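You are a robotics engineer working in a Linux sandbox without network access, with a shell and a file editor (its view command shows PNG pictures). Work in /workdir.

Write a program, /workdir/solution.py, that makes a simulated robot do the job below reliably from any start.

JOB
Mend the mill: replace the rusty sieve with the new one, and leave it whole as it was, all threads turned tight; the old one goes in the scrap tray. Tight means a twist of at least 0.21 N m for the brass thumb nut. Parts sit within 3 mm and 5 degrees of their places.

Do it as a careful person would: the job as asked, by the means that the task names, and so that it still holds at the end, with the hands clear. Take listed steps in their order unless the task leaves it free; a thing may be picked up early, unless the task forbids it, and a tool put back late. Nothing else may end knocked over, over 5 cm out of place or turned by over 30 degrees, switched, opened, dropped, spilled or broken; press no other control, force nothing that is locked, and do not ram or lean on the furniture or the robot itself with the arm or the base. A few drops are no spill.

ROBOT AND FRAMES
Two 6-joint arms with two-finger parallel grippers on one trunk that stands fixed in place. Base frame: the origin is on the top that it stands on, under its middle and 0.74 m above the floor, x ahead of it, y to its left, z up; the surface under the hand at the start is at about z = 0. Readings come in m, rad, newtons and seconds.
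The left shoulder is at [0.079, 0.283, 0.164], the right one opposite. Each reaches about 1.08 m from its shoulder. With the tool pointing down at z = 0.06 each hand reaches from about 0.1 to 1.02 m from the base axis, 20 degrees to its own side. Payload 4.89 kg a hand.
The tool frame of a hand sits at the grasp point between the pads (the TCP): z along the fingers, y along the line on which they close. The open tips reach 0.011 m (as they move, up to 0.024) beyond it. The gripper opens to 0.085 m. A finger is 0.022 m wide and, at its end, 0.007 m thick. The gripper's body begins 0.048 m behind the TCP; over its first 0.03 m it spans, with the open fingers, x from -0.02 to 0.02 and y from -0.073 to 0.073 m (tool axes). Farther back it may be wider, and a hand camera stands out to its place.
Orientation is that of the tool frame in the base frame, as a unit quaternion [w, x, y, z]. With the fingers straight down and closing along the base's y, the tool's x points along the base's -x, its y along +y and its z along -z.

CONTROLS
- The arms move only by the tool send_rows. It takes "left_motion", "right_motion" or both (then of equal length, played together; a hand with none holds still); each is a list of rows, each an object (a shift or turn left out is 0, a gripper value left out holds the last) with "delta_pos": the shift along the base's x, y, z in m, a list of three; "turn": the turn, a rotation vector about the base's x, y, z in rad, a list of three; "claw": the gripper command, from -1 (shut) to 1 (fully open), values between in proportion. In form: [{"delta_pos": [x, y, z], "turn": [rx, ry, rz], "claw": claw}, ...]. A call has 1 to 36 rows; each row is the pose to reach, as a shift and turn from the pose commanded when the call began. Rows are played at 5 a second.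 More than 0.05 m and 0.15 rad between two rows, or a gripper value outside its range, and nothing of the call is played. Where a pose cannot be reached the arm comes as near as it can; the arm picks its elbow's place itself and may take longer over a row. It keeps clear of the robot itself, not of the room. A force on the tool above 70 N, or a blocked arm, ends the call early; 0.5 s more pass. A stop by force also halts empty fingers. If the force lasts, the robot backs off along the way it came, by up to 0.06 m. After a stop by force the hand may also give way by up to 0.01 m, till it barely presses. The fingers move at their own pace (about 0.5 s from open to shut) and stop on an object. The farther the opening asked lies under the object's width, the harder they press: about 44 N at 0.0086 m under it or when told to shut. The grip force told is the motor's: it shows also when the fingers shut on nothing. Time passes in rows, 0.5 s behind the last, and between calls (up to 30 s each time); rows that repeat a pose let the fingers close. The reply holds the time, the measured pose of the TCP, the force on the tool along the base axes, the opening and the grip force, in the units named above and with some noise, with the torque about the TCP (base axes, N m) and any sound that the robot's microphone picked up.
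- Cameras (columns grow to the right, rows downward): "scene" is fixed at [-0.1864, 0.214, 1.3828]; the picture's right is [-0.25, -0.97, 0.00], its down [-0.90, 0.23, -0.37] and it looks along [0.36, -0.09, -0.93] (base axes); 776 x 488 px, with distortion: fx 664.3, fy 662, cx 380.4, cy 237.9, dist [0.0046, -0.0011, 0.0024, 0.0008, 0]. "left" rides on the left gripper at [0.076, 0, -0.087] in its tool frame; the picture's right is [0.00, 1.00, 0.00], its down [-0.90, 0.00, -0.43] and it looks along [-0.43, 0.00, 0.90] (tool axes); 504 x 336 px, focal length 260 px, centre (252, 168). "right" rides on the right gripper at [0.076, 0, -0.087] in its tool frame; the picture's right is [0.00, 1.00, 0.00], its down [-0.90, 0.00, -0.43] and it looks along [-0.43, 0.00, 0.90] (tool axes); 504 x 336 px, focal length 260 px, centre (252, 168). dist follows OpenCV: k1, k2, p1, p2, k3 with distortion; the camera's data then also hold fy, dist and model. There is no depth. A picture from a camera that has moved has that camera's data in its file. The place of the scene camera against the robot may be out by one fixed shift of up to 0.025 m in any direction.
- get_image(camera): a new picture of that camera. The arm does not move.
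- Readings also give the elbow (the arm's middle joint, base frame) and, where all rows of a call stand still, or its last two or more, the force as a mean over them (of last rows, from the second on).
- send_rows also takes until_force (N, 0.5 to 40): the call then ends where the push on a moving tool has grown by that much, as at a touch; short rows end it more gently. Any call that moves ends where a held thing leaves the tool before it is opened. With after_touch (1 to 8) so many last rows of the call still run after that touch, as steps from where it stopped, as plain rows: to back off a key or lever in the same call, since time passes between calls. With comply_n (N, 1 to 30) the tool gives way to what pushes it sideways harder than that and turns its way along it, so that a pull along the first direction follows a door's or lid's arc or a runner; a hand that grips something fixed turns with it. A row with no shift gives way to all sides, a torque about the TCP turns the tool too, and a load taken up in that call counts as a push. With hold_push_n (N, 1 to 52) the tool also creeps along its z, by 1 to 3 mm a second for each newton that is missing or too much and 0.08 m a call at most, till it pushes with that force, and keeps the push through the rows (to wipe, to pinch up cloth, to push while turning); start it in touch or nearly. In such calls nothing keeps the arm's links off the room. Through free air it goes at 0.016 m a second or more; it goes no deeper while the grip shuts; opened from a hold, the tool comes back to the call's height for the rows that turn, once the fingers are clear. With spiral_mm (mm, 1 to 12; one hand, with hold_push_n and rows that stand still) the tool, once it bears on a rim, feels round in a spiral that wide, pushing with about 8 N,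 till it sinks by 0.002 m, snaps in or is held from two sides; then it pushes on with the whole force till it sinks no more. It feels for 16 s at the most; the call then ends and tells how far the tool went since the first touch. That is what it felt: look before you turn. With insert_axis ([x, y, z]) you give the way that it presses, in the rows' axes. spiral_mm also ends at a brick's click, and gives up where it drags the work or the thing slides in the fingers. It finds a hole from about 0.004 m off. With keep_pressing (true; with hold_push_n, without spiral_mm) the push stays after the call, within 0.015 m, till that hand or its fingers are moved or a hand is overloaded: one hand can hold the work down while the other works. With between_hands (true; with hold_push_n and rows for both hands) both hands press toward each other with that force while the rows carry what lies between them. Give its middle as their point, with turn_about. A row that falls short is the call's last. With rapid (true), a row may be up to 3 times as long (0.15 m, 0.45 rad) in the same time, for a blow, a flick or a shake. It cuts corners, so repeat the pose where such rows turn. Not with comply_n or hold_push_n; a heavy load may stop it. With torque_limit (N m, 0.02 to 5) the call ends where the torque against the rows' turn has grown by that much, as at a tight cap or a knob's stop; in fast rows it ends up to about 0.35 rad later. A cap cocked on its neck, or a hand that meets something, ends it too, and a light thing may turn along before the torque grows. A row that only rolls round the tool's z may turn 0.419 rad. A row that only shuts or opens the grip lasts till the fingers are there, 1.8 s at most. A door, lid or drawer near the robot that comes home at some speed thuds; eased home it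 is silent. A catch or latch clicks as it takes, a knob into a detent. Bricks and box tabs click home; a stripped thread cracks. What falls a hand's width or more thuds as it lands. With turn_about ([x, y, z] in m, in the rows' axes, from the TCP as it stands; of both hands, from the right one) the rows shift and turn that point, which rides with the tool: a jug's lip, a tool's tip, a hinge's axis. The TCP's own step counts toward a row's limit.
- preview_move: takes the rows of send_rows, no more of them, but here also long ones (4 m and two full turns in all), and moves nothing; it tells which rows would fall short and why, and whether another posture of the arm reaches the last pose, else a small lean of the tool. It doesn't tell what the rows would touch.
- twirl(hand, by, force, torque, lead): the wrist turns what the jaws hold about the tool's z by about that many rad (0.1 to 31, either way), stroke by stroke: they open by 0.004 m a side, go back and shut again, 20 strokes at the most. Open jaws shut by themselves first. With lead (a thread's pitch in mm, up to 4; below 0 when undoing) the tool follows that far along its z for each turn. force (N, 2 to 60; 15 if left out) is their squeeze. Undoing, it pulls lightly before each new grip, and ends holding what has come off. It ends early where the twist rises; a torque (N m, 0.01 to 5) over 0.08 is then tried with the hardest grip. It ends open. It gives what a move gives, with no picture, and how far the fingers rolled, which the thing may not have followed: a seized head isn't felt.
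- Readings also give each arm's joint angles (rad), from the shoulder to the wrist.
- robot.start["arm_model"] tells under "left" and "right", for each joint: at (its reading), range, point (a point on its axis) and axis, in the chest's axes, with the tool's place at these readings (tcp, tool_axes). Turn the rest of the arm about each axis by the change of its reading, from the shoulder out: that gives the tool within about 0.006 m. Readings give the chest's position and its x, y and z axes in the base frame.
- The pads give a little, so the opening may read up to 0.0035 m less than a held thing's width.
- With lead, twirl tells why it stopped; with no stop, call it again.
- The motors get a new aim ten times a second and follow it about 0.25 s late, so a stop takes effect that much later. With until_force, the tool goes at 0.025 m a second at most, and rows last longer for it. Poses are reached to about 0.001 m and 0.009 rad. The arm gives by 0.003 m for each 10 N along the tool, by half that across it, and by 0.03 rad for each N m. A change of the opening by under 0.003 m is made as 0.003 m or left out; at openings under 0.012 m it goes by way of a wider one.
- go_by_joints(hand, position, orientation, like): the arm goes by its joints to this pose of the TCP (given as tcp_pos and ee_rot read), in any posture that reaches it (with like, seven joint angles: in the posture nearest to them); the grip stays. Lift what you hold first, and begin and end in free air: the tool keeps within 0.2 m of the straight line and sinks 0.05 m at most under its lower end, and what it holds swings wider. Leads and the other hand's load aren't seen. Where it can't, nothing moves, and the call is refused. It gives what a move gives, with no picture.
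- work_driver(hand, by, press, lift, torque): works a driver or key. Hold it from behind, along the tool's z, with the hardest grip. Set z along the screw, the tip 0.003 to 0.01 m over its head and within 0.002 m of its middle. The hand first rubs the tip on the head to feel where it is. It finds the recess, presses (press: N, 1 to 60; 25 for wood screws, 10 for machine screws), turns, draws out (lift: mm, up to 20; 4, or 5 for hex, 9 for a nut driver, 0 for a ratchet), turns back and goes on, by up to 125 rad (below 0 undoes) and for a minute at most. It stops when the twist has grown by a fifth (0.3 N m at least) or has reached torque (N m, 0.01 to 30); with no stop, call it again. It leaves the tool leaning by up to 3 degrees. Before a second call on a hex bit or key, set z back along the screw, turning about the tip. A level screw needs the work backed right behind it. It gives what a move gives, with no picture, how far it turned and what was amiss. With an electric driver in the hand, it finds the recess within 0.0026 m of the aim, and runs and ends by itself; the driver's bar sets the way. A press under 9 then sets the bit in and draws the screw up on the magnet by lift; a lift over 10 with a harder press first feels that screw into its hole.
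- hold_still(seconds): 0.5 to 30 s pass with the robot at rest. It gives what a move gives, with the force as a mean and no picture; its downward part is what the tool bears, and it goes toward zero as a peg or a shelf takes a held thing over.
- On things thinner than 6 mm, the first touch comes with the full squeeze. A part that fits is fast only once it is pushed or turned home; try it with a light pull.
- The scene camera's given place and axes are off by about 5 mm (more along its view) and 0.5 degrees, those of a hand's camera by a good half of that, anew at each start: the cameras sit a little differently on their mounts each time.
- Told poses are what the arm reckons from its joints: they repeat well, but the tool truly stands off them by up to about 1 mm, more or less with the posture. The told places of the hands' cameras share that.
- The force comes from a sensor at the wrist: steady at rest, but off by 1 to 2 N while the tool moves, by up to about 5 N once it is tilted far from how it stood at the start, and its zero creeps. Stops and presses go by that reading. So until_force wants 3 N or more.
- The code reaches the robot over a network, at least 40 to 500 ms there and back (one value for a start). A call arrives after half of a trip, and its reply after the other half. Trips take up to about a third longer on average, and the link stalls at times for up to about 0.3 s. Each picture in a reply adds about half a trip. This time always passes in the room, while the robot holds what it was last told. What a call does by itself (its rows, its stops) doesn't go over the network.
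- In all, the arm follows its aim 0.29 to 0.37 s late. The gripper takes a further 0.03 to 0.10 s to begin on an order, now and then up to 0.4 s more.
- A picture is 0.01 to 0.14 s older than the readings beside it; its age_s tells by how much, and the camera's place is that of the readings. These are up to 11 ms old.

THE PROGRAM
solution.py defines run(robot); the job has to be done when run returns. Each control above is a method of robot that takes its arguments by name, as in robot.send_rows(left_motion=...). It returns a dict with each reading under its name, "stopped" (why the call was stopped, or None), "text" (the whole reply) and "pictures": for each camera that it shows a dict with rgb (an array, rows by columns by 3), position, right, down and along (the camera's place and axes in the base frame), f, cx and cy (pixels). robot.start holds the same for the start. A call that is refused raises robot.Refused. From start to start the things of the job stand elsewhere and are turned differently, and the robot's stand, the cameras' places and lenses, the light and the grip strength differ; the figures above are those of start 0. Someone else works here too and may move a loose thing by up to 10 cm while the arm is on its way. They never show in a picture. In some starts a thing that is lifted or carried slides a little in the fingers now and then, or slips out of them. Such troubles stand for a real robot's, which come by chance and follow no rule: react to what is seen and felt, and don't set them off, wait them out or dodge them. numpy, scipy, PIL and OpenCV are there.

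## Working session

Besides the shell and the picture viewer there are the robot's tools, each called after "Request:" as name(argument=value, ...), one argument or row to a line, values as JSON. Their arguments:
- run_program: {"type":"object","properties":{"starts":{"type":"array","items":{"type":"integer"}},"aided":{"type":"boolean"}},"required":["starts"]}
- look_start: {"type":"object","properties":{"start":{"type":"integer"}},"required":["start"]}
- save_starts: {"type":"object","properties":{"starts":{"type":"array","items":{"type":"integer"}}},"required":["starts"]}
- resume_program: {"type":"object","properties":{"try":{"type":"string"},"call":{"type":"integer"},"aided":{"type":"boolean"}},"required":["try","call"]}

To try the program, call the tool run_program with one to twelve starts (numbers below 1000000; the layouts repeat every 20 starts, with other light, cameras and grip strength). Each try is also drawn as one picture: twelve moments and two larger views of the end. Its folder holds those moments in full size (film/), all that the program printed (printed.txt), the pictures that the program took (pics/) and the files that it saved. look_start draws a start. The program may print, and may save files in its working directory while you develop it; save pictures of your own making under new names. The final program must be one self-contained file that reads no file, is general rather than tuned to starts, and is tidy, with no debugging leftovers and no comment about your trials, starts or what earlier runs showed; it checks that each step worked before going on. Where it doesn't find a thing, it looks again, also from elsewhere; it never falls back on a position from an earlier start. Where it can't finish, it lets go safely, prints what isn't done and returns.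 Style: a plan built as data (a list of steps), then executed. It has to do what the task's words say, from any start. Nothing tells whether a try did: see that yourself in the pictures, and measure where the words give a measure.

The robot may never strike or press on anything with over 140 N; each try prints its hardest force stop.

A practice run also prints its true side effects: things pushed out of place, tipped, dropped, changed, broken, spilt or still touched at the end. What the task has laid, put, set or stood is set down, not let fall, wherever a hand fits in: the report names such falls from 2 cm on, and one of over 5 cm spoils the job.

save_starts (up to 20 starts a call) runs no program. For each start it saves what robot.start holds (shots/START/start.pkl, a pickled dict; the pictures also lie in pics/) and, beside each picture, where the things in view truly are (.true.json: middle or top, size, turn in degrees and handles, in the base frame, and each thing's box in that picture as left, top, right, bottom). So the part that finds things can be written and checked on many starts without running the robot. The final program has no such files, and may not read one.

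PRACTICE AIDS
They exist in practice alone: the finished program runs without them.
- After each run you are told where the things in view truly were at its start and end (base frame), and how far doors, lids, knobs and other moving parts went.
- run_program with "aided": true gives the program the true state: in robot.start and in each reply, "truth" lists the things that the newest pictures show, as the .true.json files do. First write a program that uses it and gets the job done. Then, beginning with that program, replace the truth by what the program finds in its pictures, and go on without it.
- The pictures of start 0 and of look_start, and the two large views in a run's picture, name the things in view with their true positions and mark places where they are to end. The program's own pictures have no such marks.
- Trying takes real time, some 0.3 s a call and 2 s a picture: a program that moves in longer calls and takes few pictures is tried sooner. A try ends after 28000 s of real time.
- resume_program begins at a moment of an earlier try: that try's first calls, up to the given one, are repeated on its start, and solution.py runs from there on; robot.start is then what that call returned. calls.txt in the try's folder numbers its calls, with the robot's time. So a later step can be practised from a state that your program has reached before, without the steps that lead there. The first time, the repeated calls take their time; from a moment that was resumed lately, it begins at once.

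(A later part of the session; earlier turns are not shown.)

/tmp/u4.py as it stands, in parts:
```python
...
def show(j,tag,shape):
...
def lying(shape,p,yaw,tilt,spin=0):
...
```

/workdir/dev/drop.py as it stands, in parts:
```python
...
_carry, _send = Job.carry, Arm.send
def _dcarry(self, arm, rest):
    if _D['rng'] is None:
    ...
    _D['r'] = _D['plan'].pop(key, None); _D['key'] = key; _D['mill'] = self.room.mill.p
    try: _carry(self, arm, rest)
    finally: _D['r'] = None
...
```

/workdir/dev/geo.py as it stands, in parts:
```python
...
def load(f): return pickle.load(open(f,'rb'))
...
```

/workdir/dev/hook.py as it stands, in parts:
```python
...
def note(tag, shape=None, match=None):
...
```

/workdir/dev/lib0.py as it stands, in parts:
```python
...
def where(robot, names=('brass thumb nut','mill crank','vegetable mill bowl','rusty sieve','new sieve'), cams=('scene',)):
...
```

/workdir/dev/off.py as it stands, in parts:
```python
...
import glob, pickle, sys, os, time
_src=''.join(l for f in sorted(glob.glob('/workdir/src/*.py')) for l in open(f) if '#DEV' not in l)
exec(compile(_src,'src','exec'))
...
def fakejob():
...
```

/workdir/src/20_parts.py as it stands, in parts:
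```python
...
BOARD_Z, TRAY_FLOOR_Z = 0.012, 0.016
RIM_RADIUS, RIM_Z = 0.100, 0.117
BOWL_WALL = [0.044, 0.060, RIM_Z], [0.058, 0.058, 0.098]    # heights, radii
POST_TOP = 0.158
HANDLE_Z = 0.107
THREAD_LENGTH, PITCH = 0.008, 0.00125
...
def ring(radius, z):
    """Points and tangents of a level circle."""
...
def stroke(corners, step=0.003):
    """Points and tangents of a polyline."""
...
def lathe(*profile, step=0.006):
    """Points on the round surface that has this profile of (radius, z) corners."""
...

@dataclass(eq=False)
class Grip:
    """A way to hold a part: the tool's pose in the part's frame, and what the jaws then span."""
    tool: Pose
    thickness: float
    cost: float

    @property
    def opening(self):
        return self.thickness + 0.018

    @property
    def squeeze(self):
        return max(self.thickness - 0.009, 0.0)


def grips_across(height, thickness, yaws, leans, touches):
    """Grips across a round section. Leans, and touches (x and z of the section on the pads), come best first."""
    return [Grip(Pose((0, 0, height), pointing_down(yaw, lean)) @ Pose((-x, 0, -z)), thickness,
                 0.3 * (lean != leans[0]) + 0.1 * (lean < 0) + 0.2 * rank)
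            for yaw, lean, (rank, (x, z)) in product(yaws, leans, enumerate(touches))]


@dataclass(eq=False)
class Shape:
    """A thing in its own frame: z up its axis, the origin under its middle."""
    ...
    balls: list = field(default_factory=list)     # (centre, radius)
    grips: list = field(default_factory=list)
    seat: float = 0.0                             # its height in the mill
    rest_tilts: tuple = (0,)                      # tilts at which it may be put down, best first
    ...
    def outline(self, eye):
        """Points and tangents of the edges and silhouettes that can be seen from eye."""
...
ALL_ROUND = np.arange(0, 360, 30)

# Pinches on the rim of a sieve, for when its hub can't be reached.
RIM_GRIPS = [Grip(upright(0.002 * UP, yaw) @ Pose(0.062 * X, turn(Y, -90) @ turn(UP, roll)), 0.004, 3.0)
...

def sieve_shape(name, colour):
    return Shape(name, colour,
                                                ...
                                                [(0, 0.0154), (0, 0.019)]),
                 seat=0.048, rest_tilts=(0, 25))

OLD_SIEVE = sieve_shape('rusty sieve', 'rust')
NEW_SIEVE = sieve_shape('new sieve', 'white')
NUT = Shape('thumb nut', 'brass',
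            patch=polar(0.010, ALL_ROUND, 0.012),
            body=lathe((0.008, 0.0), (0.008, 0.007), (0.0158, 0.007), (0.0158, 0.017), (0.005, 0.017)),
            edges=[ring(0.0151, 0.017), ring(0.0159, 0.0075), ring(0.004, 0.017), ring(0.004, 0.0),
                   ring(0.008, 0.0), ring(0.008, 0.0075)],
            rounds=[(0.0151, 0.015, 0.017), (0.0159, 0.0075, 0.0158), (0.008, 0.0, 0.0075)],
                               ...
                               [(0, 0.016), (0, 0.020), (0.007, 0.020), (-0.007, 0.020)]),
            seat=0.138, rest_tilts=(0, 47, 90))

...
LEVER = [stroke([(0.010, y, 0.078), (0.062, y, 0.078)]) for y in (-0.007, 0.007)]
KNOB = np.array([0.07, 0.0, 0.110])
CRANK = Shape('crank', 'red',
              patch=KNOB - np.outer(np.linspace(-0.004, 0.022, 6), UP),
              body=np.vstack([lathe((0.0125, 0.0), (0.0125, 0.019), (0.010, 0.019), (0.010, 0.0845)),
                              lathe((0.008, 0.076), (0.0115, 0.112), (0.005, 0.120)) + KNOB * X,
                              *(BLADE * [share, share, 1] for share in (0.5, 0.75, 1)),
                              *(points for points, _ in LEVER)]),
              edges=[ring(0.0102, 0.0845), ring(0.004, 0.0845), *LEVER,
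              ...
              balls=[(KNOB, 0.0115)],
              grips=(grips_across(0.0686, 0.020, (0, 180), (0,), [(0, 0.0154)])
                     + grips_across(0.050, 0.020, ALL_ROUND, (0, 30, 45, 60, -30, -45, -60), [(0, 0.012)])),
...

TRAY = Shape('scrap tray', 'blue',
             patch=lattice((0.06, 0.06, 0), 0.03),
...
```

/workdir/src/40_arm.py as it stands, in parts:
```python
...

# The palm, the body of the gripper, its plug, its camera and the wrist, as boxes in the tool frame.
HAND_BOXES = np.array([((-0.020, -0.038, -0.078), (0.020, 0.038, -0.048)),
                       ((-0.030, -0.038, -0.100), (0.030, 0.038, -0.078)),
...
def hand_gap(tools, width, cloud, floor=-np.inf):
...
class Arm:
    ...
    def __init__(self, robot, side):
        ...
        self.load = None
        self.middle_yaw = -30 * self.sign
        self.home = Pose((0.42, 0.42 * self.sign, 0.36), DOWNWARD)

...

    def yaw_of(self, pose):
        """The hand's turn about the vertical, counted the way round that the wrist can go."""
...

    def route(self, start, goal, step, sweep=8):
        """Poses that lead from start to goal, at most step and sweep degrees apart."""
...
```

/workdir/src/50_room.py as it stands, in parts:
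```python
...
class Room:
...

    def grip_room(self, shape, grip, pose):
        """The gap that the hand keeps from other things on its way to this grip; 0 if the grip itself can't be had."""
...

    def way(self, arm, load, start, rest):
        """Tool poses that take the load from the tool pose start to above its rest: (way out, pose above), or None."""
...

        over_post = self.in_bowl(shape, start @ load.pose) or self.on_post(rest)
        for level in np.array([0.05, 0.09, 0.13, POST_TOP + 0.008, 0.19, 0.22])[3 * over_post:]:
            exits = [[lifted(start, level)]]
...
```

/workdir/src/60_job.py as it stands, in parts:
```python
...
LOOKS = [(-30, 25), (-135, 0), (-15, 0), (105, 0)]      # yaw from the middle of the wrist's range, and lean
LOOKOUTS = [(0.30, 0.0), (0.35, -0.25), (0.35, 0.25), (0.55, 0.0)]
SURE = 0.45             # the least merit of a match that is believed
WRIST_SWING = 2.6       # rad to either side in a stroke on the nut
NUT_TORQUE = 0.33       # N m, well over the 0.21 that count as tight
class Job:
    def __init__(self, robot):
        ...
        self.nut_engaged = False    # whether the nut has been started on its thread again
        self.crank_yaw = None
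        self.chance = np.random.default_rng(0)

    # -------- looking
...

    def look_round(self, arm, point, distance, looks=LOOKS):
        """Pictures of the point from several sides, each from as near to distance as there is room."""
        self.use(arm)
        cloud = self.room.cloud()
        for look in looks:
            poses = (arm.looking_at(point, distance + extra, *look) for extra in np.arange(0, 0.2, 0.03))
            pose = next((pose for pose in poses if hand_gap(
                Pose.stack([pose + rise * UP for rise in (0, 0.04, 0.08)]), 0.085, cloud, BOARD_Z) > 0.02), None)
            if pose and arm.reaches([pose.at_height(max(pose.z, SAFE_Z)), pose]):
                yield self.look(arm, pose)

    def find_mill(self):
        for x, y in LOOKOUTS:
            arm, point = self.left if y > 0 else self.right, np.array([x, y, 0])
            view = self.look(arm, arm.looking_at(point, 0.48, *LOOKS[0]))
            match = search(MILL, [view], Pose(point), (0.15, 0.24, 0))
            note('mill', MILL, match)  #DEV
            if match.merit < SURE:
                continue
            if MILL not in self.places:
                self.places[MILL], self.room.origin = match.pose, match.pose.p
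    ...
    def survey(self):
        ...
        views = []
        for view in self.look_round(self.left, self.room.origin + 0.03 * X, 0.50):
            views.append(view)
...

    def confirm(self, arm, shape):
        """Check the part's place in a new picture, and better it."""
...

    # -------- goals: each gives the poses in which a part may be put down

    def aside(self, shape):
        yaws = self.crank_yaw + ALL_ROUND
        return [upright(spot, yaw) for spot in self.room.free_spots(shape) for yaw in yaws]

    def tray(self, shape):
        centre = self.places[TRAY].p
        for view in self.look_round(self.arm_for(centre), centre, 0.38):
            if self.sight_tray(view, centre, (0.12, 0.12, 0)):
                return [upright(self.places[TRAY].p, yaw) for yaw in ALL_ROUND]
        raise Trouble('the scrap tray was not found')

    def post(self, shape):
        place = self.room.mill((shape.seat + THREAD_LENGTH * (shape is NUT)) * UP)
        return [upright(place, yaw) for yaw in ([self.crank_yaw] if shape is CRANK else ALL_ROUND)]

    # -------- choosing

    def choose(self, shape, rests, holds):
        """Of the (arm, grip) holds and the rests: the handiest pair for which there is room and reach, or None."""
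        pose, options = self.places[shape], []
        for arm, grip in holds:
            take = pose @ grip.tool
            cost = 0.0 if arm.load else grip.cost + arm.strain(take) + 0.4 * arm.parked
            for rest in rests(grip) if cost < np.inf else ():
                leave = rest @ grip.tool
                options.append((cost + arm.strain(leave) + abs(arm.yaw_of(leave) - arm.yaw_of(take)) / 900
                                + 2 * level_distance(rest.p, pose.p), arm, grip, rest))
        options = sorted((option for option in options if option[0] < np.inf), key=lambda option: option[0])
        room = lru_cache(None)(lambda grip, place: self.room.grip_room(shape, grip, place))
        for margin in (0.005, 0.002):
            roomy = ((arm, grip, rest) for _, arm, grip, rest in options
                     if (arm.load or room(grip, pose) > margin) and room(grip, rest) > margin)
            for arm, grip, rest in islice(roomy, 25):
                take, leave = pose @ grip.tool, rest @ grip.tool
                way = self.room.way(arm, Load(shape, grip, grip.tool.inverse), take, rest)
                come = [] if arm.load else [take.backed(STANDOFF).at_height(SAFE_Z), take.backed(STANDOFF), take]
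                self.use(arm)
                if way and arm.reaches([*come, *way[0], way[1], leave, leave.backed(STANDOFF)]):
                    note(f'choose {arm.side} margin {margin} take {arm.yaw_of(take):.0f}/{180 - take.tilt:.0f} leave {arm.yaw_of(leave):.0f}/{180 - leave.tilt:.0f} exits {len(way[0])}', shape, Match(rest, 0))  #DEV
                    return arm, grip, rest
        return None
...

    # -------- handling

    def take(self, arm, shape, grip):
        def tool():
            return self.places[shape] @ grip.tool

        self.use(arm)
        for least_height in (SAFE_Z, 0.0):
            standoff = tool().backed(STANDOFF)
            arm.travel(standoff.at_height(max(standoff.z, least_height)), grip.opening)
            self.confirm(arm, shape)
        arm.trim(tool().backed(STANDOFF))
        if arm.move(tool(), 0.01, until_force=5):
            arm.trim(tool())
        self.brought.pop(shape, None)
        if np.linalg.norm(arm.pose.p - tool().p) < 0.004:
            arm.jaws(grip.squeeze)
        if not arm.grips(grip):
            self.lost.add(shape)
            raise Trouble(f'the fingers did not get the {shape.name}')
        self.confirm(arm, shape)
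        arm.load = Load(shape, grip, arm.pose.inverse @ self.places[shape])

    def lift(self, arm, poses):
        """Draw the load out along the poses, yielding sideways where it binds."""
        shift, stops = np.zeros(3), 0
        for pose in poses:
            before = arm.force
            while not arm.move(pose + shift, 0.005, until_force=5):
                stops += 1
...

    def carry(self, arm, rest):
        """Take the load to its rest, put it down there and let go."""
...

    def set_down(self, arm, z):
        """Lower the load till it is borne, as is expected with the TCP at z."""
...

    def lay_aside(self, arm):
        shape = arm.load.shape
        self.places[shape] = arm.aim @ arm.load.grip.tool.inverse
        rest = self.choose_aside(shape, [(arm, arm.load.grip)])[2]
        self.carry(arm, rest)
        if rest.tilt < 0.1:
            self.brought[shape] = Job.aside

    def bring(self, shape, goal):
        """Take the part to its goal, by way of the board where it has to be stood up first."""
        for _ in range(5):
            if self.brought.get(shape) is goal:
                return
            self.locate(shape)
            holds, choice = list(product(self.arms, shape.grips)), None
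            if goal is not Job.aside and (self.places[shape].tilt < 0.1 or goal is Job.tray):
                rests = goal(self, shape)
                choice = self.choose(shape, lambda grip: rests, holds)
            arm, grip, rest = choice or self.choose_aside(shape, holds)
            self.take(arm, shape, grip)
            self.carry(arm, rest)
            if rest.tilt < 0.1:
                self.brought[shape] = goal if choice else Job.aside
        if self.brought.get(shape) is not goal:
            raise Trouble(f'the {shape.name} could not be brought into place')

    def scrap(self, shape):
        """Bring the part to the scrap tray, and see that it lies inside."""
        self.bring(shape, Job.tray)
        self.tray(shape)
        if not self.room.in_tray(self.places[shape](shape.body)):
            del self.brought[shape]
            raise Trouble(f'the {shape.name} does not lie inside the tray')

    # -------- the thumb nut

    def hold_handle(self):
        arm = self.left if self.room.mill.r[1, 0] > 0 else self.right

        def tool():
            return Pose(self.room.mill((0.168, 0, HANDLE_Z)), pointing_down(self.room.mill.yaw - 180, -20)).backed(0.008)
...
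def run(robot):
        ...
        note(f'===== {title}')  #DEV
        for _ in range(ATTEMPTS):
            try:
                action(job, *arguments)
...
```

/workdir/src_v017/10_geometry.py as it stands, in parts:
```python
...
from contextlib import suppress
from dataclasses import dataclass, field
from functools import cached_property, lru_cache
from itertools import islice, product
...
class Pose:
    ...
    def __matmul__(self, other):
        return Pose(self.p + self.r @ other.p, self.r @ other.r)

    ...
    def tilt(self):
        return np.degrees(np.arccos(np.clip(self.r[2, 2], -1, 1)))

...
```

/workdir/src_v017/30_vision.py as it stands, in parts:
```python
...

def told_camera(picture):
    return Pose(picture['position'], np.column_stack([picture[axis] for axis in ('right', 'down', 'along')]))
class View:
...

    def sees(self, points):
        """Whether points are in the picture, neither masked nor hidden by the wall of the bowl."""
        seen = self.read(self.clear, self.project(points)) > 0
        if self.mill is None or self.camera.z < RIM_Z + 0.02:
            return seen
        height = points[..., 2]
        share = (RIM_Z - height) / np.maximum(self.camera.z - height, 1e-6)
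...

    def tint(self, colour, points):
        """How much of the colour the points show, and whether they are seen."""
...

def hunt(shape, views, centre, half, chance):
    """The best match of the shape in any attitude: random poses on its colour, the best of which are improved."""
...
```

View /tmp/a.png

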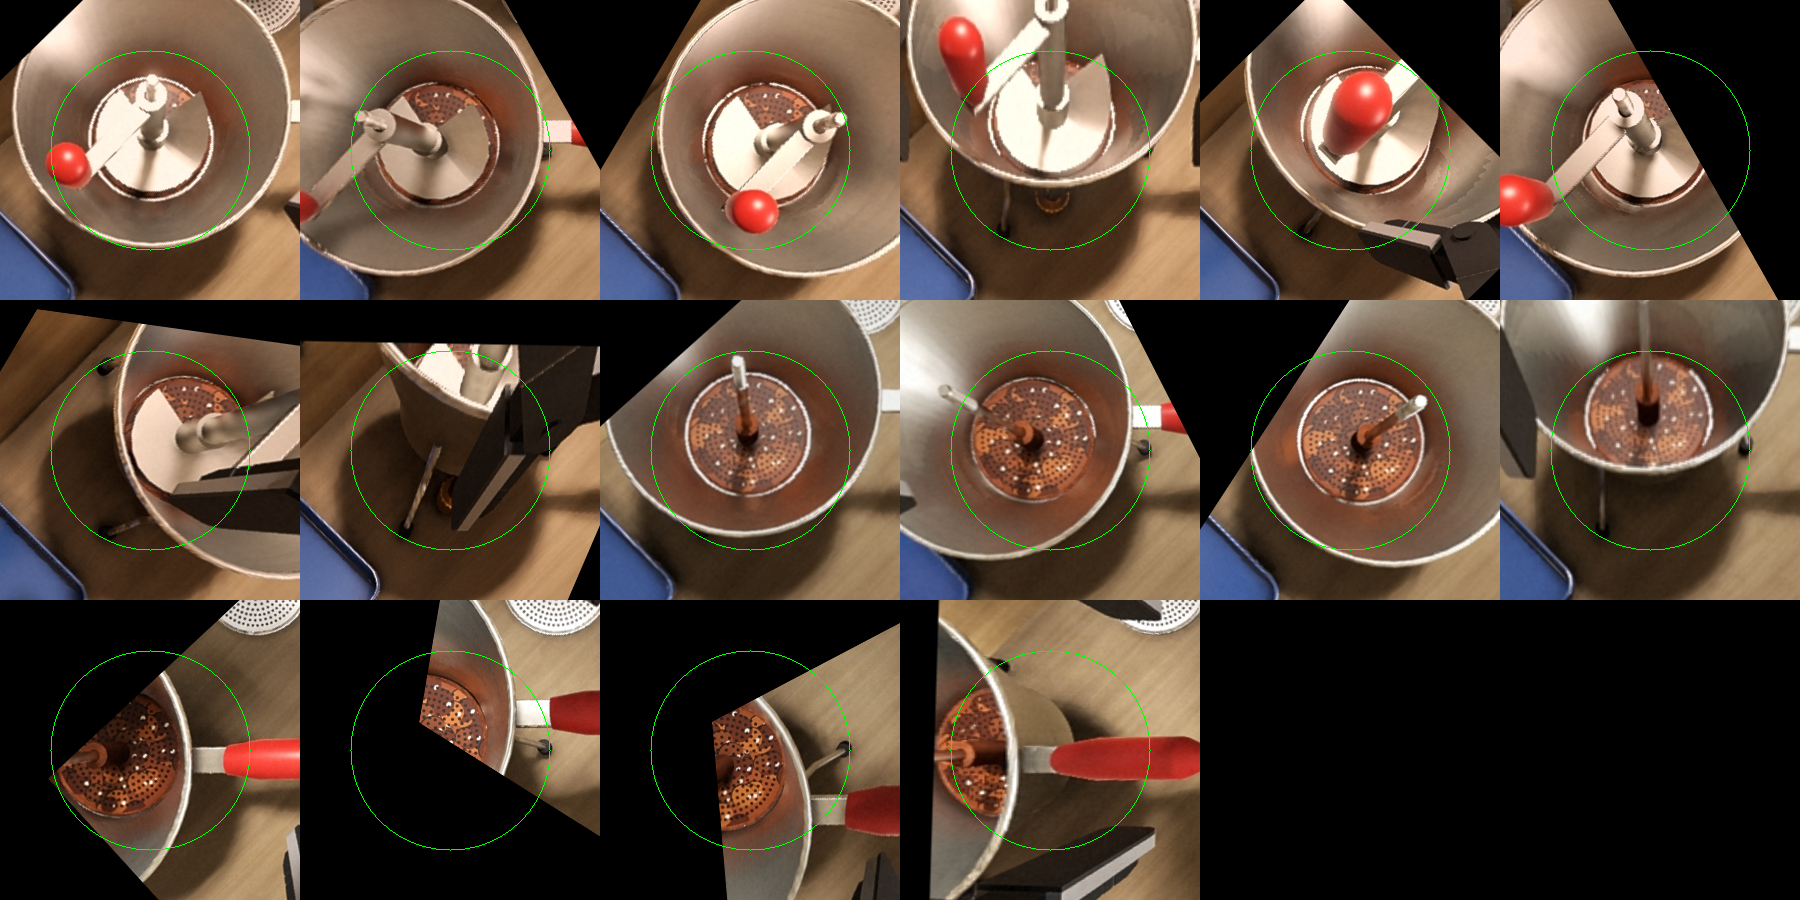

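```bash
cd /workdir && cat > /tmp/ed.py <<'E'
def sub(f, a, b):
    f = '/workdir/src/' + {'G': '10_geometry.py', 'P': '20_parts.py', 'V': '30_vision.py', 'A': '40_arm.py', 'R': '50_room.py', 'J': '60_job.py'}[f]
    s = open(f).read(); assert s.count(a) == 1, (f, s.count(a), a[:70]); open(f, 'w').write(s.replace(a, b))
def span(f, a, b, new):
    f = '/workdir/src/' + {'G': '10_geometry.py', 'P': '20_parts.py', 'V': '30_vision.py', 'A': '40_arm.py', 'R': '50_room.py', 'J': '60_job.py'}[f]
    s = open(f).read(); i = s.index(a); j = s.index(b, i + 1) if b else len(s); open(f, 'w').write(s[:i] + new + s[j:])
E
python3 - <<'E'
exec(open('/tmp/ed.py').read())
sub('G', "return Pose(self.p + self.r @ other.p, self.r @ other.r)", "return Pose(self.p + np.einsum('...ij,...j->...i', self.r, other.p), self.r @ other.r)")
sub('G', "np.clip(self.r[2, 2], -1, 1)", "np.clip(self.r[..., 2, 2], -1, 1)")
sub('G', "from dataclasses import dataclass, field\n", "from dataclasses import dataclass, field, replace\n")
# ---- parts
span('P', '@dataclass(eq=False)\nclass Grip', 'def grips_across', '''@dataclass(eq=False)
class Grip:
    """A way to hold a part. Its poses are given in the frame of the part."""
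    tool: Pose              # the tool as it holds the part
    thickness: float        # what the jaws then span
    cost: float
    play: float = 0.018     # by how much the open jaws are wider
    entry: Pose = None      # the tool as it comes to the part, if a finger first has to hoist that
    hoist: Pose = Pose()    # where this brings the part

    def __post_init__(self):
        self.entry = self.entry or self.tool

    @property
    def opening(self):
        return self.thickness + self.play

    @property
    def squeeze(self):
        return max(self.thickness - 0.009, 0.0)


''')
sub('P', '''    grips: list = field(default_factory=list)
''', '''    screens: list = field(default_factory=list)   # points on pieces that stand out and hide other things
    grips: list = field(default_factory=list)
''')
span('P', '# Pinches on the rim', 'def sieve_shape', '''def rim_grip(yaw, roll, hoist, depth, gap):
    """A pinch on the rim of a sieve that lies hub down. One finger comes in depth under the rim, at a gap from it,
    and hoists it about the far side of the rim."""
    frame, axes = upright(0.002 * UP, yaw), turn(Y, -90) @ turn(UP, roll)
    tip = Pose(r=turn(Y, hoist))
    entry = Pose(0.054 * X, tip.r) @ Pose((0.0235 - depth, 0, gap - 0.009), axes)
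    return Grip(frame @ Pose(0.062 * X, axes), 0.004, 3.0 + hoist / 100 + 0.2 * (depth < 0.01) + 0.2 * (gap < 0.003),
                entry=frame @ entry, hoist=frame @ Pose(-0.054 * X) @ tip @ Pose(0.054 * X) @ frame.inverse)


RIM_GRIPS = [rim_grip(*numbers) for numbers in
             product(range(0, 360, 15), (-90, 90), (10, 22, 35), (0.013, 0.008), (0.004, 0.0015))]


''')
sub('P', "seat=0.048, rest_tilts=(0, 25))", "seat=0.048, rest_tilts=(0, 30, 50))")
sub('P', "rest_tilts=(0, 47, 90))", "rest_tilts=(0, 44, 70, 90))")
sub('P', "KNOB = np.array([0.07, 0.0, 0.110])\n", "KNOB = np.array([0.07, 0.0, 0.110])\nKNOB_BODY = lathe((0.008, 0.076), (0.0115, 0.112), (0.005, 0.120)) + KNOB * X\n")
sub('P', '''                              lathe((0.008, 0.076), (0.0115, 0.112), (0.005, 0.120)) + KNOB * X,
                              *(BLADE * [share, share, 1] for share in (0.5, 0.75, 1)),
                              *(points for points, _ in LEVER)]),''', '''                              *(BLADE * [share, share, 1] for share in (0.5, 0.75, 1)),
                              *(points for points, _ in LEVER), KNOB_BODY]),''')
span('P', "              grips=(grips_across(0.0686", "TRAY = Shape", '''              screens=[np.vstack([points for points, _ in LEVER]), KNOB_BODY],
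              grips=(grips_across(0.0686, 0.020, (0, 180), (0,), [(0, 0.0154)])
                     + grips_across(0.050, 0.020, ALL_ROUND, (0, *range(-135, 136, 15)), [(0, 0.012)])),
              seat=0.054, rest_tilts=(0, 25, 110), yaw_shows=True)

# The mill's x points along its handle.
HANDLE = Pose(HANDLE_Z * UP, turn(Y, 90))(lathe((0.0125, 0.105), (0.0125, 0.205)))
LEG = np.vstack([lathe((0.007, BOARD_Z), (0.007, 0.018)) + 0.094 * X,
                 *(stroke([(0.094, y, 0.018), (0.062, y, 0.062)])[0] for y in (-0.003, 0.003))])
MILL = Shape('mill', 'white',
             patch=polar(0.085, ALL_ROUND, 0.096),
             body=np.vstack([lathe((0.059, 0.044), (0.059, 0.060), (RIM_RADIUS, RIM_Z), step=0.004),
                             lathe((0.054, 0.044), (0.004, 0.044), (0.004, POST_TOP)),
                             *(LEG @ turn(UP, degrees).T for degrees in (0, 120, 240)), HANDLE]),
             edges=[ring(RIM_RADIUS, RIM_Z), ring(RIM_RADIUS - 0.0036, RIM_Z), ring(0.0033, POST_TOP)],
             screens=[HANDLE])

''')
# ---- vision
span('V', "    def sees(self", "    def tint(self", '''    def sees(self, points):
        """Whether points are in the picture, neither masked nor hidden by the wall of the bowl."""
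        seen = self.read(self.clear, self.project(points)) > 0
        return seen if self.mill is None else seen & past_bowl(self.mill, self.camera.p, points)

''')
sub('V', "def told_camera(picture):", '''def past_bowl(mill, eye, points):
    """Whether the bowl leaves the points in sight of an eye above its rim."""
    height = points[..., 2]
    share = (RIM_Z - height) / np.maximum(eye[2] - height, 1e-6)
    through_mouth = level_distance(points + (eye - points) * share[..., None], mill.p) < RIM_RADIUS
    inside = level_distance(points, mill.p) < np.interp(height, *BOWL_WALL, left=0)
    return (height > RIM_Z - 0.002) | (eye[2] < RIM_Z + 0.02) | (through_mouth == inside)


def told_camera(picture):''')
span('V', "def hunt(", None, '''def plausibility(shape, views, poses, blur=0.3):
    """The merits of the poses, less for those that reach into the table or out through the wall of the bowl."""
    body, mill = poses(shape.body[::7]), views[0].mill
    radius, height = level_distance(body, mill.p), body[..., 2]
    beyond = ((radius - np.interp(height, *BOWL_WALL)) * (height > BOWL_WALL[0][0]) * (height < RIM_Z)).max(1)
    in_bowl = (radius.mean(1) < 0.075) & (np.abs(height.mean(1) - 0.07) < 0.025)
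    return (merits(shape, views, poses, blur) - 10 * np.maximum(-height.min(1), 0)
            - 25 * np.maximum(beyond - 0.002, 0) * in_bowl)


def hunt(shape, views, centre, half, chance):
    """The best match of the shape in any attitude: random poses on its colour, the best of which are improved."""
    cells, votes = coloured_cells(shape, views, centre, half, 0.004)
    odds = votes ** 6 + 1e-9
    count = 24000
    turns = Rotation.random(count, chance).as_matrix()
    turns[::4] = turn(UP, chance.uniform(0, 360, count // 4))
    anchors = np.einsum('nij,nj->ni', turns, chance.choice(shape.patch, count))
    poses = Pose(chance.choice(cells, count, p=odds / odds.sum()) - anchors, turns)
    size = np.ptp(shape.body, axis=0).max()
    for keep, blur, stride in ((240, 3.0, 0.006), (160, 3.0, 0.005), (80, 2.0, 0.004), (40, 2.0, 0.003),
                               (20, 1.0, 0.002), (10, 1.0, 0.001)):
        poses = poses[np.argsort(-plausibility(shape, views, poses, blur))[:keep]]
        brood = poses[np.repeat(np.arange(keep), 30)]
        change = chance.normal(size=(keep * 30, 6)) * stride * np.repeat([0.5, 2 / size], 3)
        change[::30] = 0
        brood = brood.nudged(change, chance.choice(shape.body, keep * 30))
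        poses = brood[np.arange(keep) * 30 + plausibility(shape, views, brood, blur).reshape(keep, 30).argmax(1)]
    fits = Pose.stack([refine(shape, views, [pose], [0.003] * 3 + [0.1] * 3).pose for pose in poses])
    merit = plausibility(shape, views, fits)
    return Match(fits[merit.argmax()], merit.max())
''')
# ---- arm
span('A', "    def yaw_of(self", "    def route(self", '''    def yaw_of(self, tools):
        """The hand's turn about the vertical, counted the way round that the wrist can go."""
        r = tools.r @ DOWNWARD
        yaw = bearing((r[..., 0, 0] + r[..., 1, 1], r[..., 1, 0] - r[..., 0, 1]))
        return self.middle_yaw + wrap(yaw - self.middle_yaw)

    def wrist_joints(self, tools):
        """The middles of the three joints of the wrist."""
        along = tools.r[..., 2]
        last = tools.p - 0.242 * along
        aside = np.degrees(np.arcsin(0.134 / np.maximum(level_distance(last, self.base), 0.134)))
        axis = polar(1, bearing((last - self.base).T) + self.sign * aside + 90)
        middle = last - 0.100 * unit(np.cross(along, axis))
        return np.array([middle + 0.127 * self.sign * axis, middle, last])

    def strain(self, tools):
        """How awkward the tool poses are for this arm."""
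        lean, twist = 180 - tools.tilt, np.abs(self.yaw_of(tools) - self.middle_yaw)
        nearest, _, lowest = self.wrist_joints(tools).min(0).T
        cost = ((np.maximum(lean - 30, 0) / 30) ** 2 + 0.3 * (twist / 150) ** 2 - 2 * self.sign * tools.p[..., 1]
                + 20 * np.maximum(0.08 - nearest, 0))
        return np.where((lean > 70) | (twist > 150) | (lowest < BOARD_Z + WRIST_RADIUS), np.inf, cost)

''')
sub('A', "        self.middle_yaw = -30 * self.sign\n", "        self.base = np.array(robot.start['arm_model'][side]['point'][0])\n        self.middle_yaw = -30 * self.sign\n")
sub('A', "\n# The palm, the body", "WRIST_RADIUS = 0.065\n\n# The palm, the body")
# ---- room
span('R', "    def grip_room(self", "    def way(self", '''    def grip_room(self, arm, shape, grip, pose, tool):
        """The gap that the arm keeps from other things on its way to or from the tool pose at a part."""
        standoff, body, others = tool.backed(STANDOFF), pose(shape.body), self.cloud(shape)
        floor = 0.0005 + (self.floor(tool.p) if body[:, 2].min() > BOARD_Z / 2 else 0.0)
        near = Pose.stack([tool, tool.backed(STANDOFF / 2)])
        rises = np.arange(0, max(SAFE_Z - standoff.z, 0.01), 0.03)
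        far = Pose.stack([standoff + rise * UP for rise in rises])
        gap = np.inf
        for tools in (near, far):
            gap = min(gap, hand_gap(tools, grip.opening, others))
            if gap <= 0 or hand_gap(tools, grip.opening, body, floor) < 0.0005:
                return 0.0
        held = Pose.stack([pose @ grip.tool])
        if hand_gap(held, grip.thickness + 0.002, body) < 0.0005:
            return 0.0
        return min(gap, np.linalg.norm(others - arm.wrist_joints(tool)[:2, None], axis=2).min() - WRIST_RADIUS)

''')
sub('R', '''        over_post = self.in_bowl(shape, start @ load.pose) or self.on_post(rest)
''', '''        if not self.on_post(rest) and crowding(end + 0.008 * UP, end + 0.06 * UP) > 0:
            return None
        over_post = self.in_bowl(shape, start @ load.pose) or self.on_post(rest)
''')
# ---- job
sub('J', "LOOKOUTS =", "SLANTS = [(yaw, -25) for yaw in (0, 120, -120, 60, -60, 150, -150, 90, -90, 30, -30)]\nLOOKOUTS =")
sub('J', "WRIST_SWING = 2.6 ", "CERTAIN = 0.62          # the merit at which the search for a lost part ends at once\nWRIST_SWING = 2.6 ")
sub('J', "        self.crank_yaw = None\n", "        self.crank_yaw = None\n        self.setbacks = 0           # troubles in the present step\n")
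span('J', "    def look_round(self", "    def find_mill(self", '''    def look_round(self, arm, point, distance, looks=LOOKS):
        """Pictures of the point from those sides that show it, each from as near to distance as there is room."""
        self.use(arm)
        cloud = self.room.cloud()
        for look in looks:
            poses = (arm.looking_at(point, distance + extra, *look) for extra in np.arange(0, 0.2, 0.03))
            pose = next((pose for pose in poses if hand_gap(
                Pose.stack([pose + rise * UP for rise in (0, 0.04, 0.08)]), 0.085, cloud, BOARD_Z) > 0.02), None)
            if (pose and past_bowl(self.room.mill, pose(arm.eye.p), point)
                    and arm.reaches([pose.at_height(max(pose.z, SAFE_Z)), pose])):
                yield self.look(arm, pose)

    def screen(self, view, shape):
        """Mask those pieces of other things that may hide the part or be taken for it."""
        for other, pose in self.places.items():
            for points in other.screens if other is not shape and other not in self.lost else ():
                view.mask(pose(points))
        return view

''')
sub('J', "self.look_round(self.left, self.room.origin + 0.03 * X, 0.50)", "self.look_round(self.left, self.room.origin + (0.03, 0, RIM_Z), 0.385)")
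span('J', "    def confirm(self", "    # -------- goals", '''    def confirm(self, arm, shape, needed=True):
        """Check the part's place in a new picture, if it shows there, and better it."""
        view, pose = self.view(arm), self.places[shape]
        if not self.room.on_post(pose):
            self.screen(view, shape)
        if view.sees(view.outline(shape, pose)[0]).mean() < 0.35:
            note('confirm: hidden')  #DEV
            return
        if pose.tilt < 0.1:
            match = search(shape, [view], pose, (0.012, 0.012, 0), range(-24, 25, 4) if shape.yaw_shows else (0,))
        else:
            match = refine(shape, [view], [pose], [0.001] * 3 + [0.015] * 3)
        note('confirm', shape, match)  #DEV
        if match.merit > SURE:
            if self.room.on_post(pose):
                self.room.shift_mill(match.pose.p)
            self.places[shape] = match.pose
        elif needed and (pose.tilt < 0.1 or match.merit < 0.6 * SURE):
            self.lost.add(shape)
            raise Trouble(f'the {shape.name} is not where it was expected')

    def seek(self, shape, point, distance, centre, half, rounds):
        """Look at the point from several sides and hunt for the part about centre: the match and the pictures."""
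        looks = self.look_round(self.arm_for(point), point, distance, LOOKS + SLANTS)
        views = [self.screen(view, shape) for view in islice(looks, 4)]
        matches = [hunt(shape, views, centre, half, self.chance) for _ in range(rounds * (len(views) > 1))]
        return max(matches, key=lambda match: match.merit, default=Match(None, 0.0)), views

    def locate(self, shape):
        """Look for a lost part: where it was last, then in the mill, all over the board, and under the mill."""
        if shape not in self.lost:
            return
        last, mill = self.places.pop(shape), self.room.mill
        points = [np.array([*last(shape.middle)[:2], RIM_Z]), mill(RIM_Z * UP),
                  *(self.room.origin + (0.08, y, RIM_Z) for y in (-0.2, 0.2)),
                  *mill(polar(0.06, np.array([60, 180, 300]), 0.02))]
        if level_distance(points[0], points[1]) < 0.06:
            del points[1]
        found, reach = [], np.full(3, 0.012 + 0.6 * np.ptp(shape.body, axis=0).max())
        try:
            for point in points:
                match, _ = self.seek(shape, point, 0.27, np.array([*point[:2], 0.08]), (0.18, 0.18, 0.08), 1)
                note('hunt far', shape, match) if match.pose else 0  #DEV
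                if match.merit < SURE:
                    continue
                self.places[shape], middle = match.pose, match.pose(shape.middle)
                found.append(self.seek(shape, middle, 0.12 + reach[0], middle, reach, 3))
                note('hunt near', shape, found[-1][0]) if found[-1][0].pose else 0  #DEV
                del self.places[shape]
                if found[-1][0].merit > CERTAIN:
                    break
        finally:
            self.places[shape] = last
        match, views = max(found, key=lambda find: find[0].merit, default=(Match(None, 0.0), []))
        if match.merit < SURE:
            raise Trouble(f'the {shape.name} was not found')
        stood = self.room.stood(shape, match.pose)
        self.places[shape] = search(shape, views, stood, (0, 0, 0)).pose if stood else match.pose
        self.lost.remove(shape)

''')
span('J', "    def aside(self", "    # -------- handling", '''    def aside(self, shape):
        yaws = self.crank_yaw + ALL_ROUND
        return Pose.stack([upright(spot, yaw) for spot in self.room.free_spots(shape) for yaw in yaws])

    def tray(self, shape):
        centre = self.places[TRAY].p
        for view in self.look_round(self.arm_for(centre), centre, 0.38):
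            if self.sight_tray(view, centre, (0.12, 0.12, 0)):
                return Pose.stack([upright(self.places[TRAY].p, yaw) for yaw in ALL_ROUND])
        raise Trouble('the scrap tray was not found')

    def post(self, shape):
        place = self.room.mill((shape.seat + THREAD_LENGTH * (shape is NUT)) * UP)
        return Pose.stack([upright(place, yaw) for yaw in ([self.crank_yaw] if shape is CRANK else ALL_ROUND)])

    # -------- choosing

    def options(self, shape, rests, holds):
        """The (arm, grip) holds, each with each of its rests, handiest first. Setbacks shuffle them somewhat."""
        pose, options = self.places[shape], []
        for arm, grip in holds:
            take = pose @ grip.entry
            cost = 0.0 if arm.load else grip.cost + arm.strain(take) + 0.4 * arm.parked
            if cost < np.inf:
                places = rests(grip)
                leave = places @ grip.tool
                costs = (cost + arm.strain(leave) + np.abs(arm.yaw_of(leave) - arm.yaw_of(take)) / 900
                         + 2 * level_distance(places.p, pose.p)
                         + 0.3 * max(self.setbacks - 1, 0) * self.chance.random())
                options += [(costs[k], arm, grip, places, k) for k in np.flatnonzero(costs < np.inf)]
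        return [option[1:] for option in sorted(options, key=lambda option: option[0])]

    def choose(self, shape, rests, holds):
        """The handiest (arm, grip, rest) for which there is room and reach, or None."""
        pose, options = self.places[shape], self.options(shape, rests, holds)

        def approach(arm, grip):
            standoff = (pose @ grip.entry).backed(STANDOFF)
            return [] if arm.load else [standoff.at_height(max(standoff.z, SAFE_Z)), standoff, pose @ grip.entry]

        @lru_cache(None)
        def fitted(grip, play):
            return replace(grip, play=play) if grip.entry is grip.tool else grip

        @lru_cache(None)
        def room(arm, grip):
            return np.inf if arm.load else self.room.grip_room(arm, shape, grip, pose, pose @ grip.entry)

        @lru_cache(None)
        def gets(arm, grip):
            self.use(arm)
            return arm.load or arm.reaches(approach(arm, grip))

        for margin, play in ((0.005, 0.018), (0.002, 0.018), (0.0005, 0.010)):
            takes = ((arm, fitted(grip, play), places[k]) for arm, grip, places, k in options
                     if room(arm, fitted(grip, play)) > margin and gets(arm, grip))
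            moves = ((arm, grip, rest) for arm, grip, rest in islice(takes, 600)
                     if self.room.grip_room(arm, shape, grip, rest, rest @ grip.tool) > margin)
            for arm, grip, rest in islice(moves, 30):
                start, leave = pose @ grip.hoist @ grip.tool, rest @ grip.tool
                way = self.room.way(arm, Load(shape, grip, grip.tool.inverse), start, rest)
                if way and arm.reaches([*approach(arm, grip), *way[0], way[1], leave, leave.backed(STANDOFF)]):
                    note(f'choose {arm.side} margin {margin} thick {grip.thickness} cost {grip.cost:.2f} take {arm.yaw_of(start):.0f}/{180 - start.tilt:.0f} leave {arm.yaw_of(leave):.0f}/{180 - leave.tilt:.0f} exits {len(way[0])}', shape, Match(rest, 0))  #DEV
                    return arm, grip, rest
        return None

    def choose_aside(self, shape, holds):
        """Choose a move to a free spot that leaves the part upright, or else as near to upright as may be.
        Left on its side, its top points away from the mill, where there is room to stand it up."""
        spots = self.aside(shape)
        for tilt in shape.rest_tilts:
            def rests(grip):
                tipped = Pose(r=turn(unit(np.cross(grip.tool.r[:, 2], -UP)), tilt))
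                places = spots @ (tipped + [*-tipped(shape.middle * UP)[:2], -tipped(shape.body)[:, 2].min()])
                outward = places.r[:, 1, 2] * np.sign(places.p[:, 1] - self.room.mill.p[1])
                return places[(outward > 0.6) | (tilt < 90)]

            choice = self.choose(shape, rests if tilt else lambda grip: spots, holds)
            if choice:
                return choice
        raise Trouble(f'there is no room to move the {shape.name}')

''')
span('J', "    def take(self", "    def lift(self", '''    def take(self, arm, shape, grip):
        def entry():
            return self.places[shape] @ grip.entry

        self.use(arm)
        for least_height in (SAFE_Z, 0.0):
            standoff = entry().backed(STANDOFF)
            arm.travel(standoff.at_height(max(standoff.z, least_height)), grip.opening)
            self.confirm(arm, shape)
        arm.trim(entry().backed(STANDOFF))
        self.brought.pop(shape, None)
        self.lost.add(shape)
        if arm.move(entry(), 0.01, until_force=5):
            arm.trim(entry())
        if np.linalg.norm(arm.pose.p - entry().p) > 0.004:
            raise Trouble(f'the fingers did not get to the {shape.name}')
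        if grip.entry is not grip.tool:
            self.places[shape] @= grip.hoist
            arm.go(self.places[shape] @ grip.tool, 0.004, until_force=6)
        arm.jaws(grip.squeeze)
        if not arm.grips(grip):
            raise Trouble(f'the fingers did not get the {shape.name}')
        self.lost.remove(shape)
        self.confirm(arm, shape, needed=False)
        arm.load = Load(shape, grip, arm.pose.inverse @ self.places[shape])

''')
span('J', "    def lay_aside(self", "    def scrap(self", '''    def lay_aside(self, arm):
        shape = arm.load.shape
        self.places[shape] = arm.aim @ arm.load.grip.tool.inverse
        self.carry(arm, self.choose_aside(shape, [(arm, arm.load.grip)])[2], Job.aside)

    def advance(self, shape, goal):
        """One move of the part: to its goal or, where it has to be stood up or got clear first, to the board."""
        holds, choice = list(product(self.arms, shape.grips)), None
        if goal is not Job.aside and self.places[shape].tilt < 0.1:
            rests = goal(self, shape)
            choice = self.choose(shape, lambda grip: rests, holds)
        arm, grip, rest = choice or self.choose_aside(shape, holds)
        self.take(arm, shape, grip)
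        self.carry(arm, rest, goal if choice else Job.aside)

    def uncover_nut(self):
        """Take the crank out of the bowl, with the nut that has fallen onto its blade."""
        on_blade = self.places[CRANK].inverse @ self.places[NUT]
        self.lost.add(NUT)
        self.bring(CRANK, Job.aside)
        self.places[NUT] = self.places[CRANK] @ on_blade

    def bring(self, shape, goal):
        """Take the part to its goal, and first see to what stands in the way of that."""
        for _ in range(7):
            if self.brought.get(shape) is goal:
                return
            self.locate(shape)
            pose = self.places[shape]
            if shape is NUT and pose.z < RIM_Z and self.room.in_bowl(NUT, pose) and CRANK in self.room.assembly():
                self.uncover_nut()
            elif shape is NUT and goal is Job.post and self.brought.get(CRANK) is not Job.post:
                self.bring(NUT, Job.aside)
                self.bring(CRANK, Job.post)
            else:
                self.advance(shape, goal)
        if self.brought.get(shape) is not goal:
            raise Trouble(f'the {shape.name} could not be brought into place')

''')
span('J', "    def carry(self", "    def set_down(self", '''    def carry(self, arm, rest, goal):
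        """Take the load to its rest, put it down there and let go. If it was or is tilted, it is looked at anew."""
        shape, level = arm.load.shape, max((arm.pose @ arm.load.pose).tilt, rest.tilt) < 3
        way = self.room.way(arm, arm.load, arm.aim, rest)
        if not way:
            raise Trouble(f'there is no way for the {shape.name}')
        self.lift(arm, way[0])
        arm.go(way[1], 0.03)
        if goal is Job.post:
            self.thread(arm, rest)
        else:
            self.set_down(arm, (rest @ arm.load.pose.inverse).z)
        self.release(arm)
        if level:
            self.places[shape] = upright([*self.places[shape].p[:2], rest.z], self.places[shape].yaw)
            self.confirm(arm, shape)
        else:
            self.lost.add(shape)
            self.locate(shape)
        if self.places[shape].tilt < 0.1:
            self.brought[shape] = goal

''')
sub('J', "        for _ in range(ATTEMPTS):\n", "        for job.setbacks in range(ATTEMPTS):\n")
E
sed -i 's/def _dcarry(self, arm, rest):/def _dcarry(self, arm, rest, goal):/; s/_carry(self, arm, rest)$/_carry(self, arm, rest, goal)/' dev/drop.py && grep -n "_carry(" dev/drop.py
cat > /tmp/u8.py <<'E'
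exec(open('/tmp/u4.py').read().split("if __name__")[0])
rng=np.random.default_rng(0)
def base(crank=True,nut=True,old=True):
    j=fakejob(); o=j.room.origin
    if crank: j.places[CRANK]=upright(o+[0.14,-0.25,0.012],-90)
    if nut: j.places[NUT]=Pose(o+[0.12,-0.12,0.012])
    if old: j.places[OLD_SIEVE]=Pose(j.places[TRAY].p)
    return j,o
j,o=base(0,0,0); show(j,'nominal nut',NUT)
j,o=base(0,1,0); show(j,'nominal crank',CRANK)
for k in range(5):
    j,o=base(); j.places[NEW_SIEVE]=lying(NEW_SIEVE,o+polar(rng.uniform(0.16,0.21),rng.uniform(90,120)),rng.uniform(0,360),154); show(j,'upside-down sieve',NEW_SIEVE)
for az in (100,-100,180,20):
    j,o=base(); j.places[NEW_SIEVE]=Pose(o+polar(0.0425,az,0.085),turn(UP,az)@turn(Y,139)); show(j,f'sieve in bowl {az}',NEW_SIEVE)
for k in range(6):
    j,o=base(1,1,0); j.places[NUT]=Pose(o+[0.14,0.2,0.012]); j.places[CRANK]=lying(CRANK,o+polar(rng.uniform(0.18,0.24),rng.uniform(-70,-40)),rng.uniform(0,360),116,rng.choice([-60,60])); show(j,'crank on side',CRANK)
for tilt in (0,180,180,44,135):
    j,o=base(1,0,0); j.places[NUT]=lying(NUT,o+polar(0.04,rng.uniform(0,360)),rng.uniform(0,360),tilt)+0.039*UP; show(j,f'nut on sieve {tilt}',NUT)
for tilt in (0,180,135):
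    j,o=base(1,0,0); j.places[NUT]=lying(NUT,j.places[CRANK](polar(0.033,40)),rng.uniform(0,360),tilt)+0.002*UP; show(j,f'nut on blade {tilt}',NUT)
for r,tilt in ((0.13,180),(0.09,0),(0.09,180),(0.05,0),(0.05,180)):
    j,o=base(0,0,0); j.places[NUT]=lying(NUT,o+polar(r,-42),rng.uniform(0,360),tilt); show(j,f'nut by mill {r} {tilt}',NUT)
E
python3 /tmp/u8.py
```

```text
11:    try: _carry(self, arm, rest, goal)Traceback (most recent call last):
  File "/tmp/u8.py", line 9, in <module>
    j,o=base(0,0,0); show(j,'nominal nut',NUT)
                     ~~~~^^^^^^^^^^^^^^^^^^^^^
  File "<string>", line 9, in show
TypeError: Room.grip_room() missing 2 required positional arguments: 'pose' and 'tool'
```

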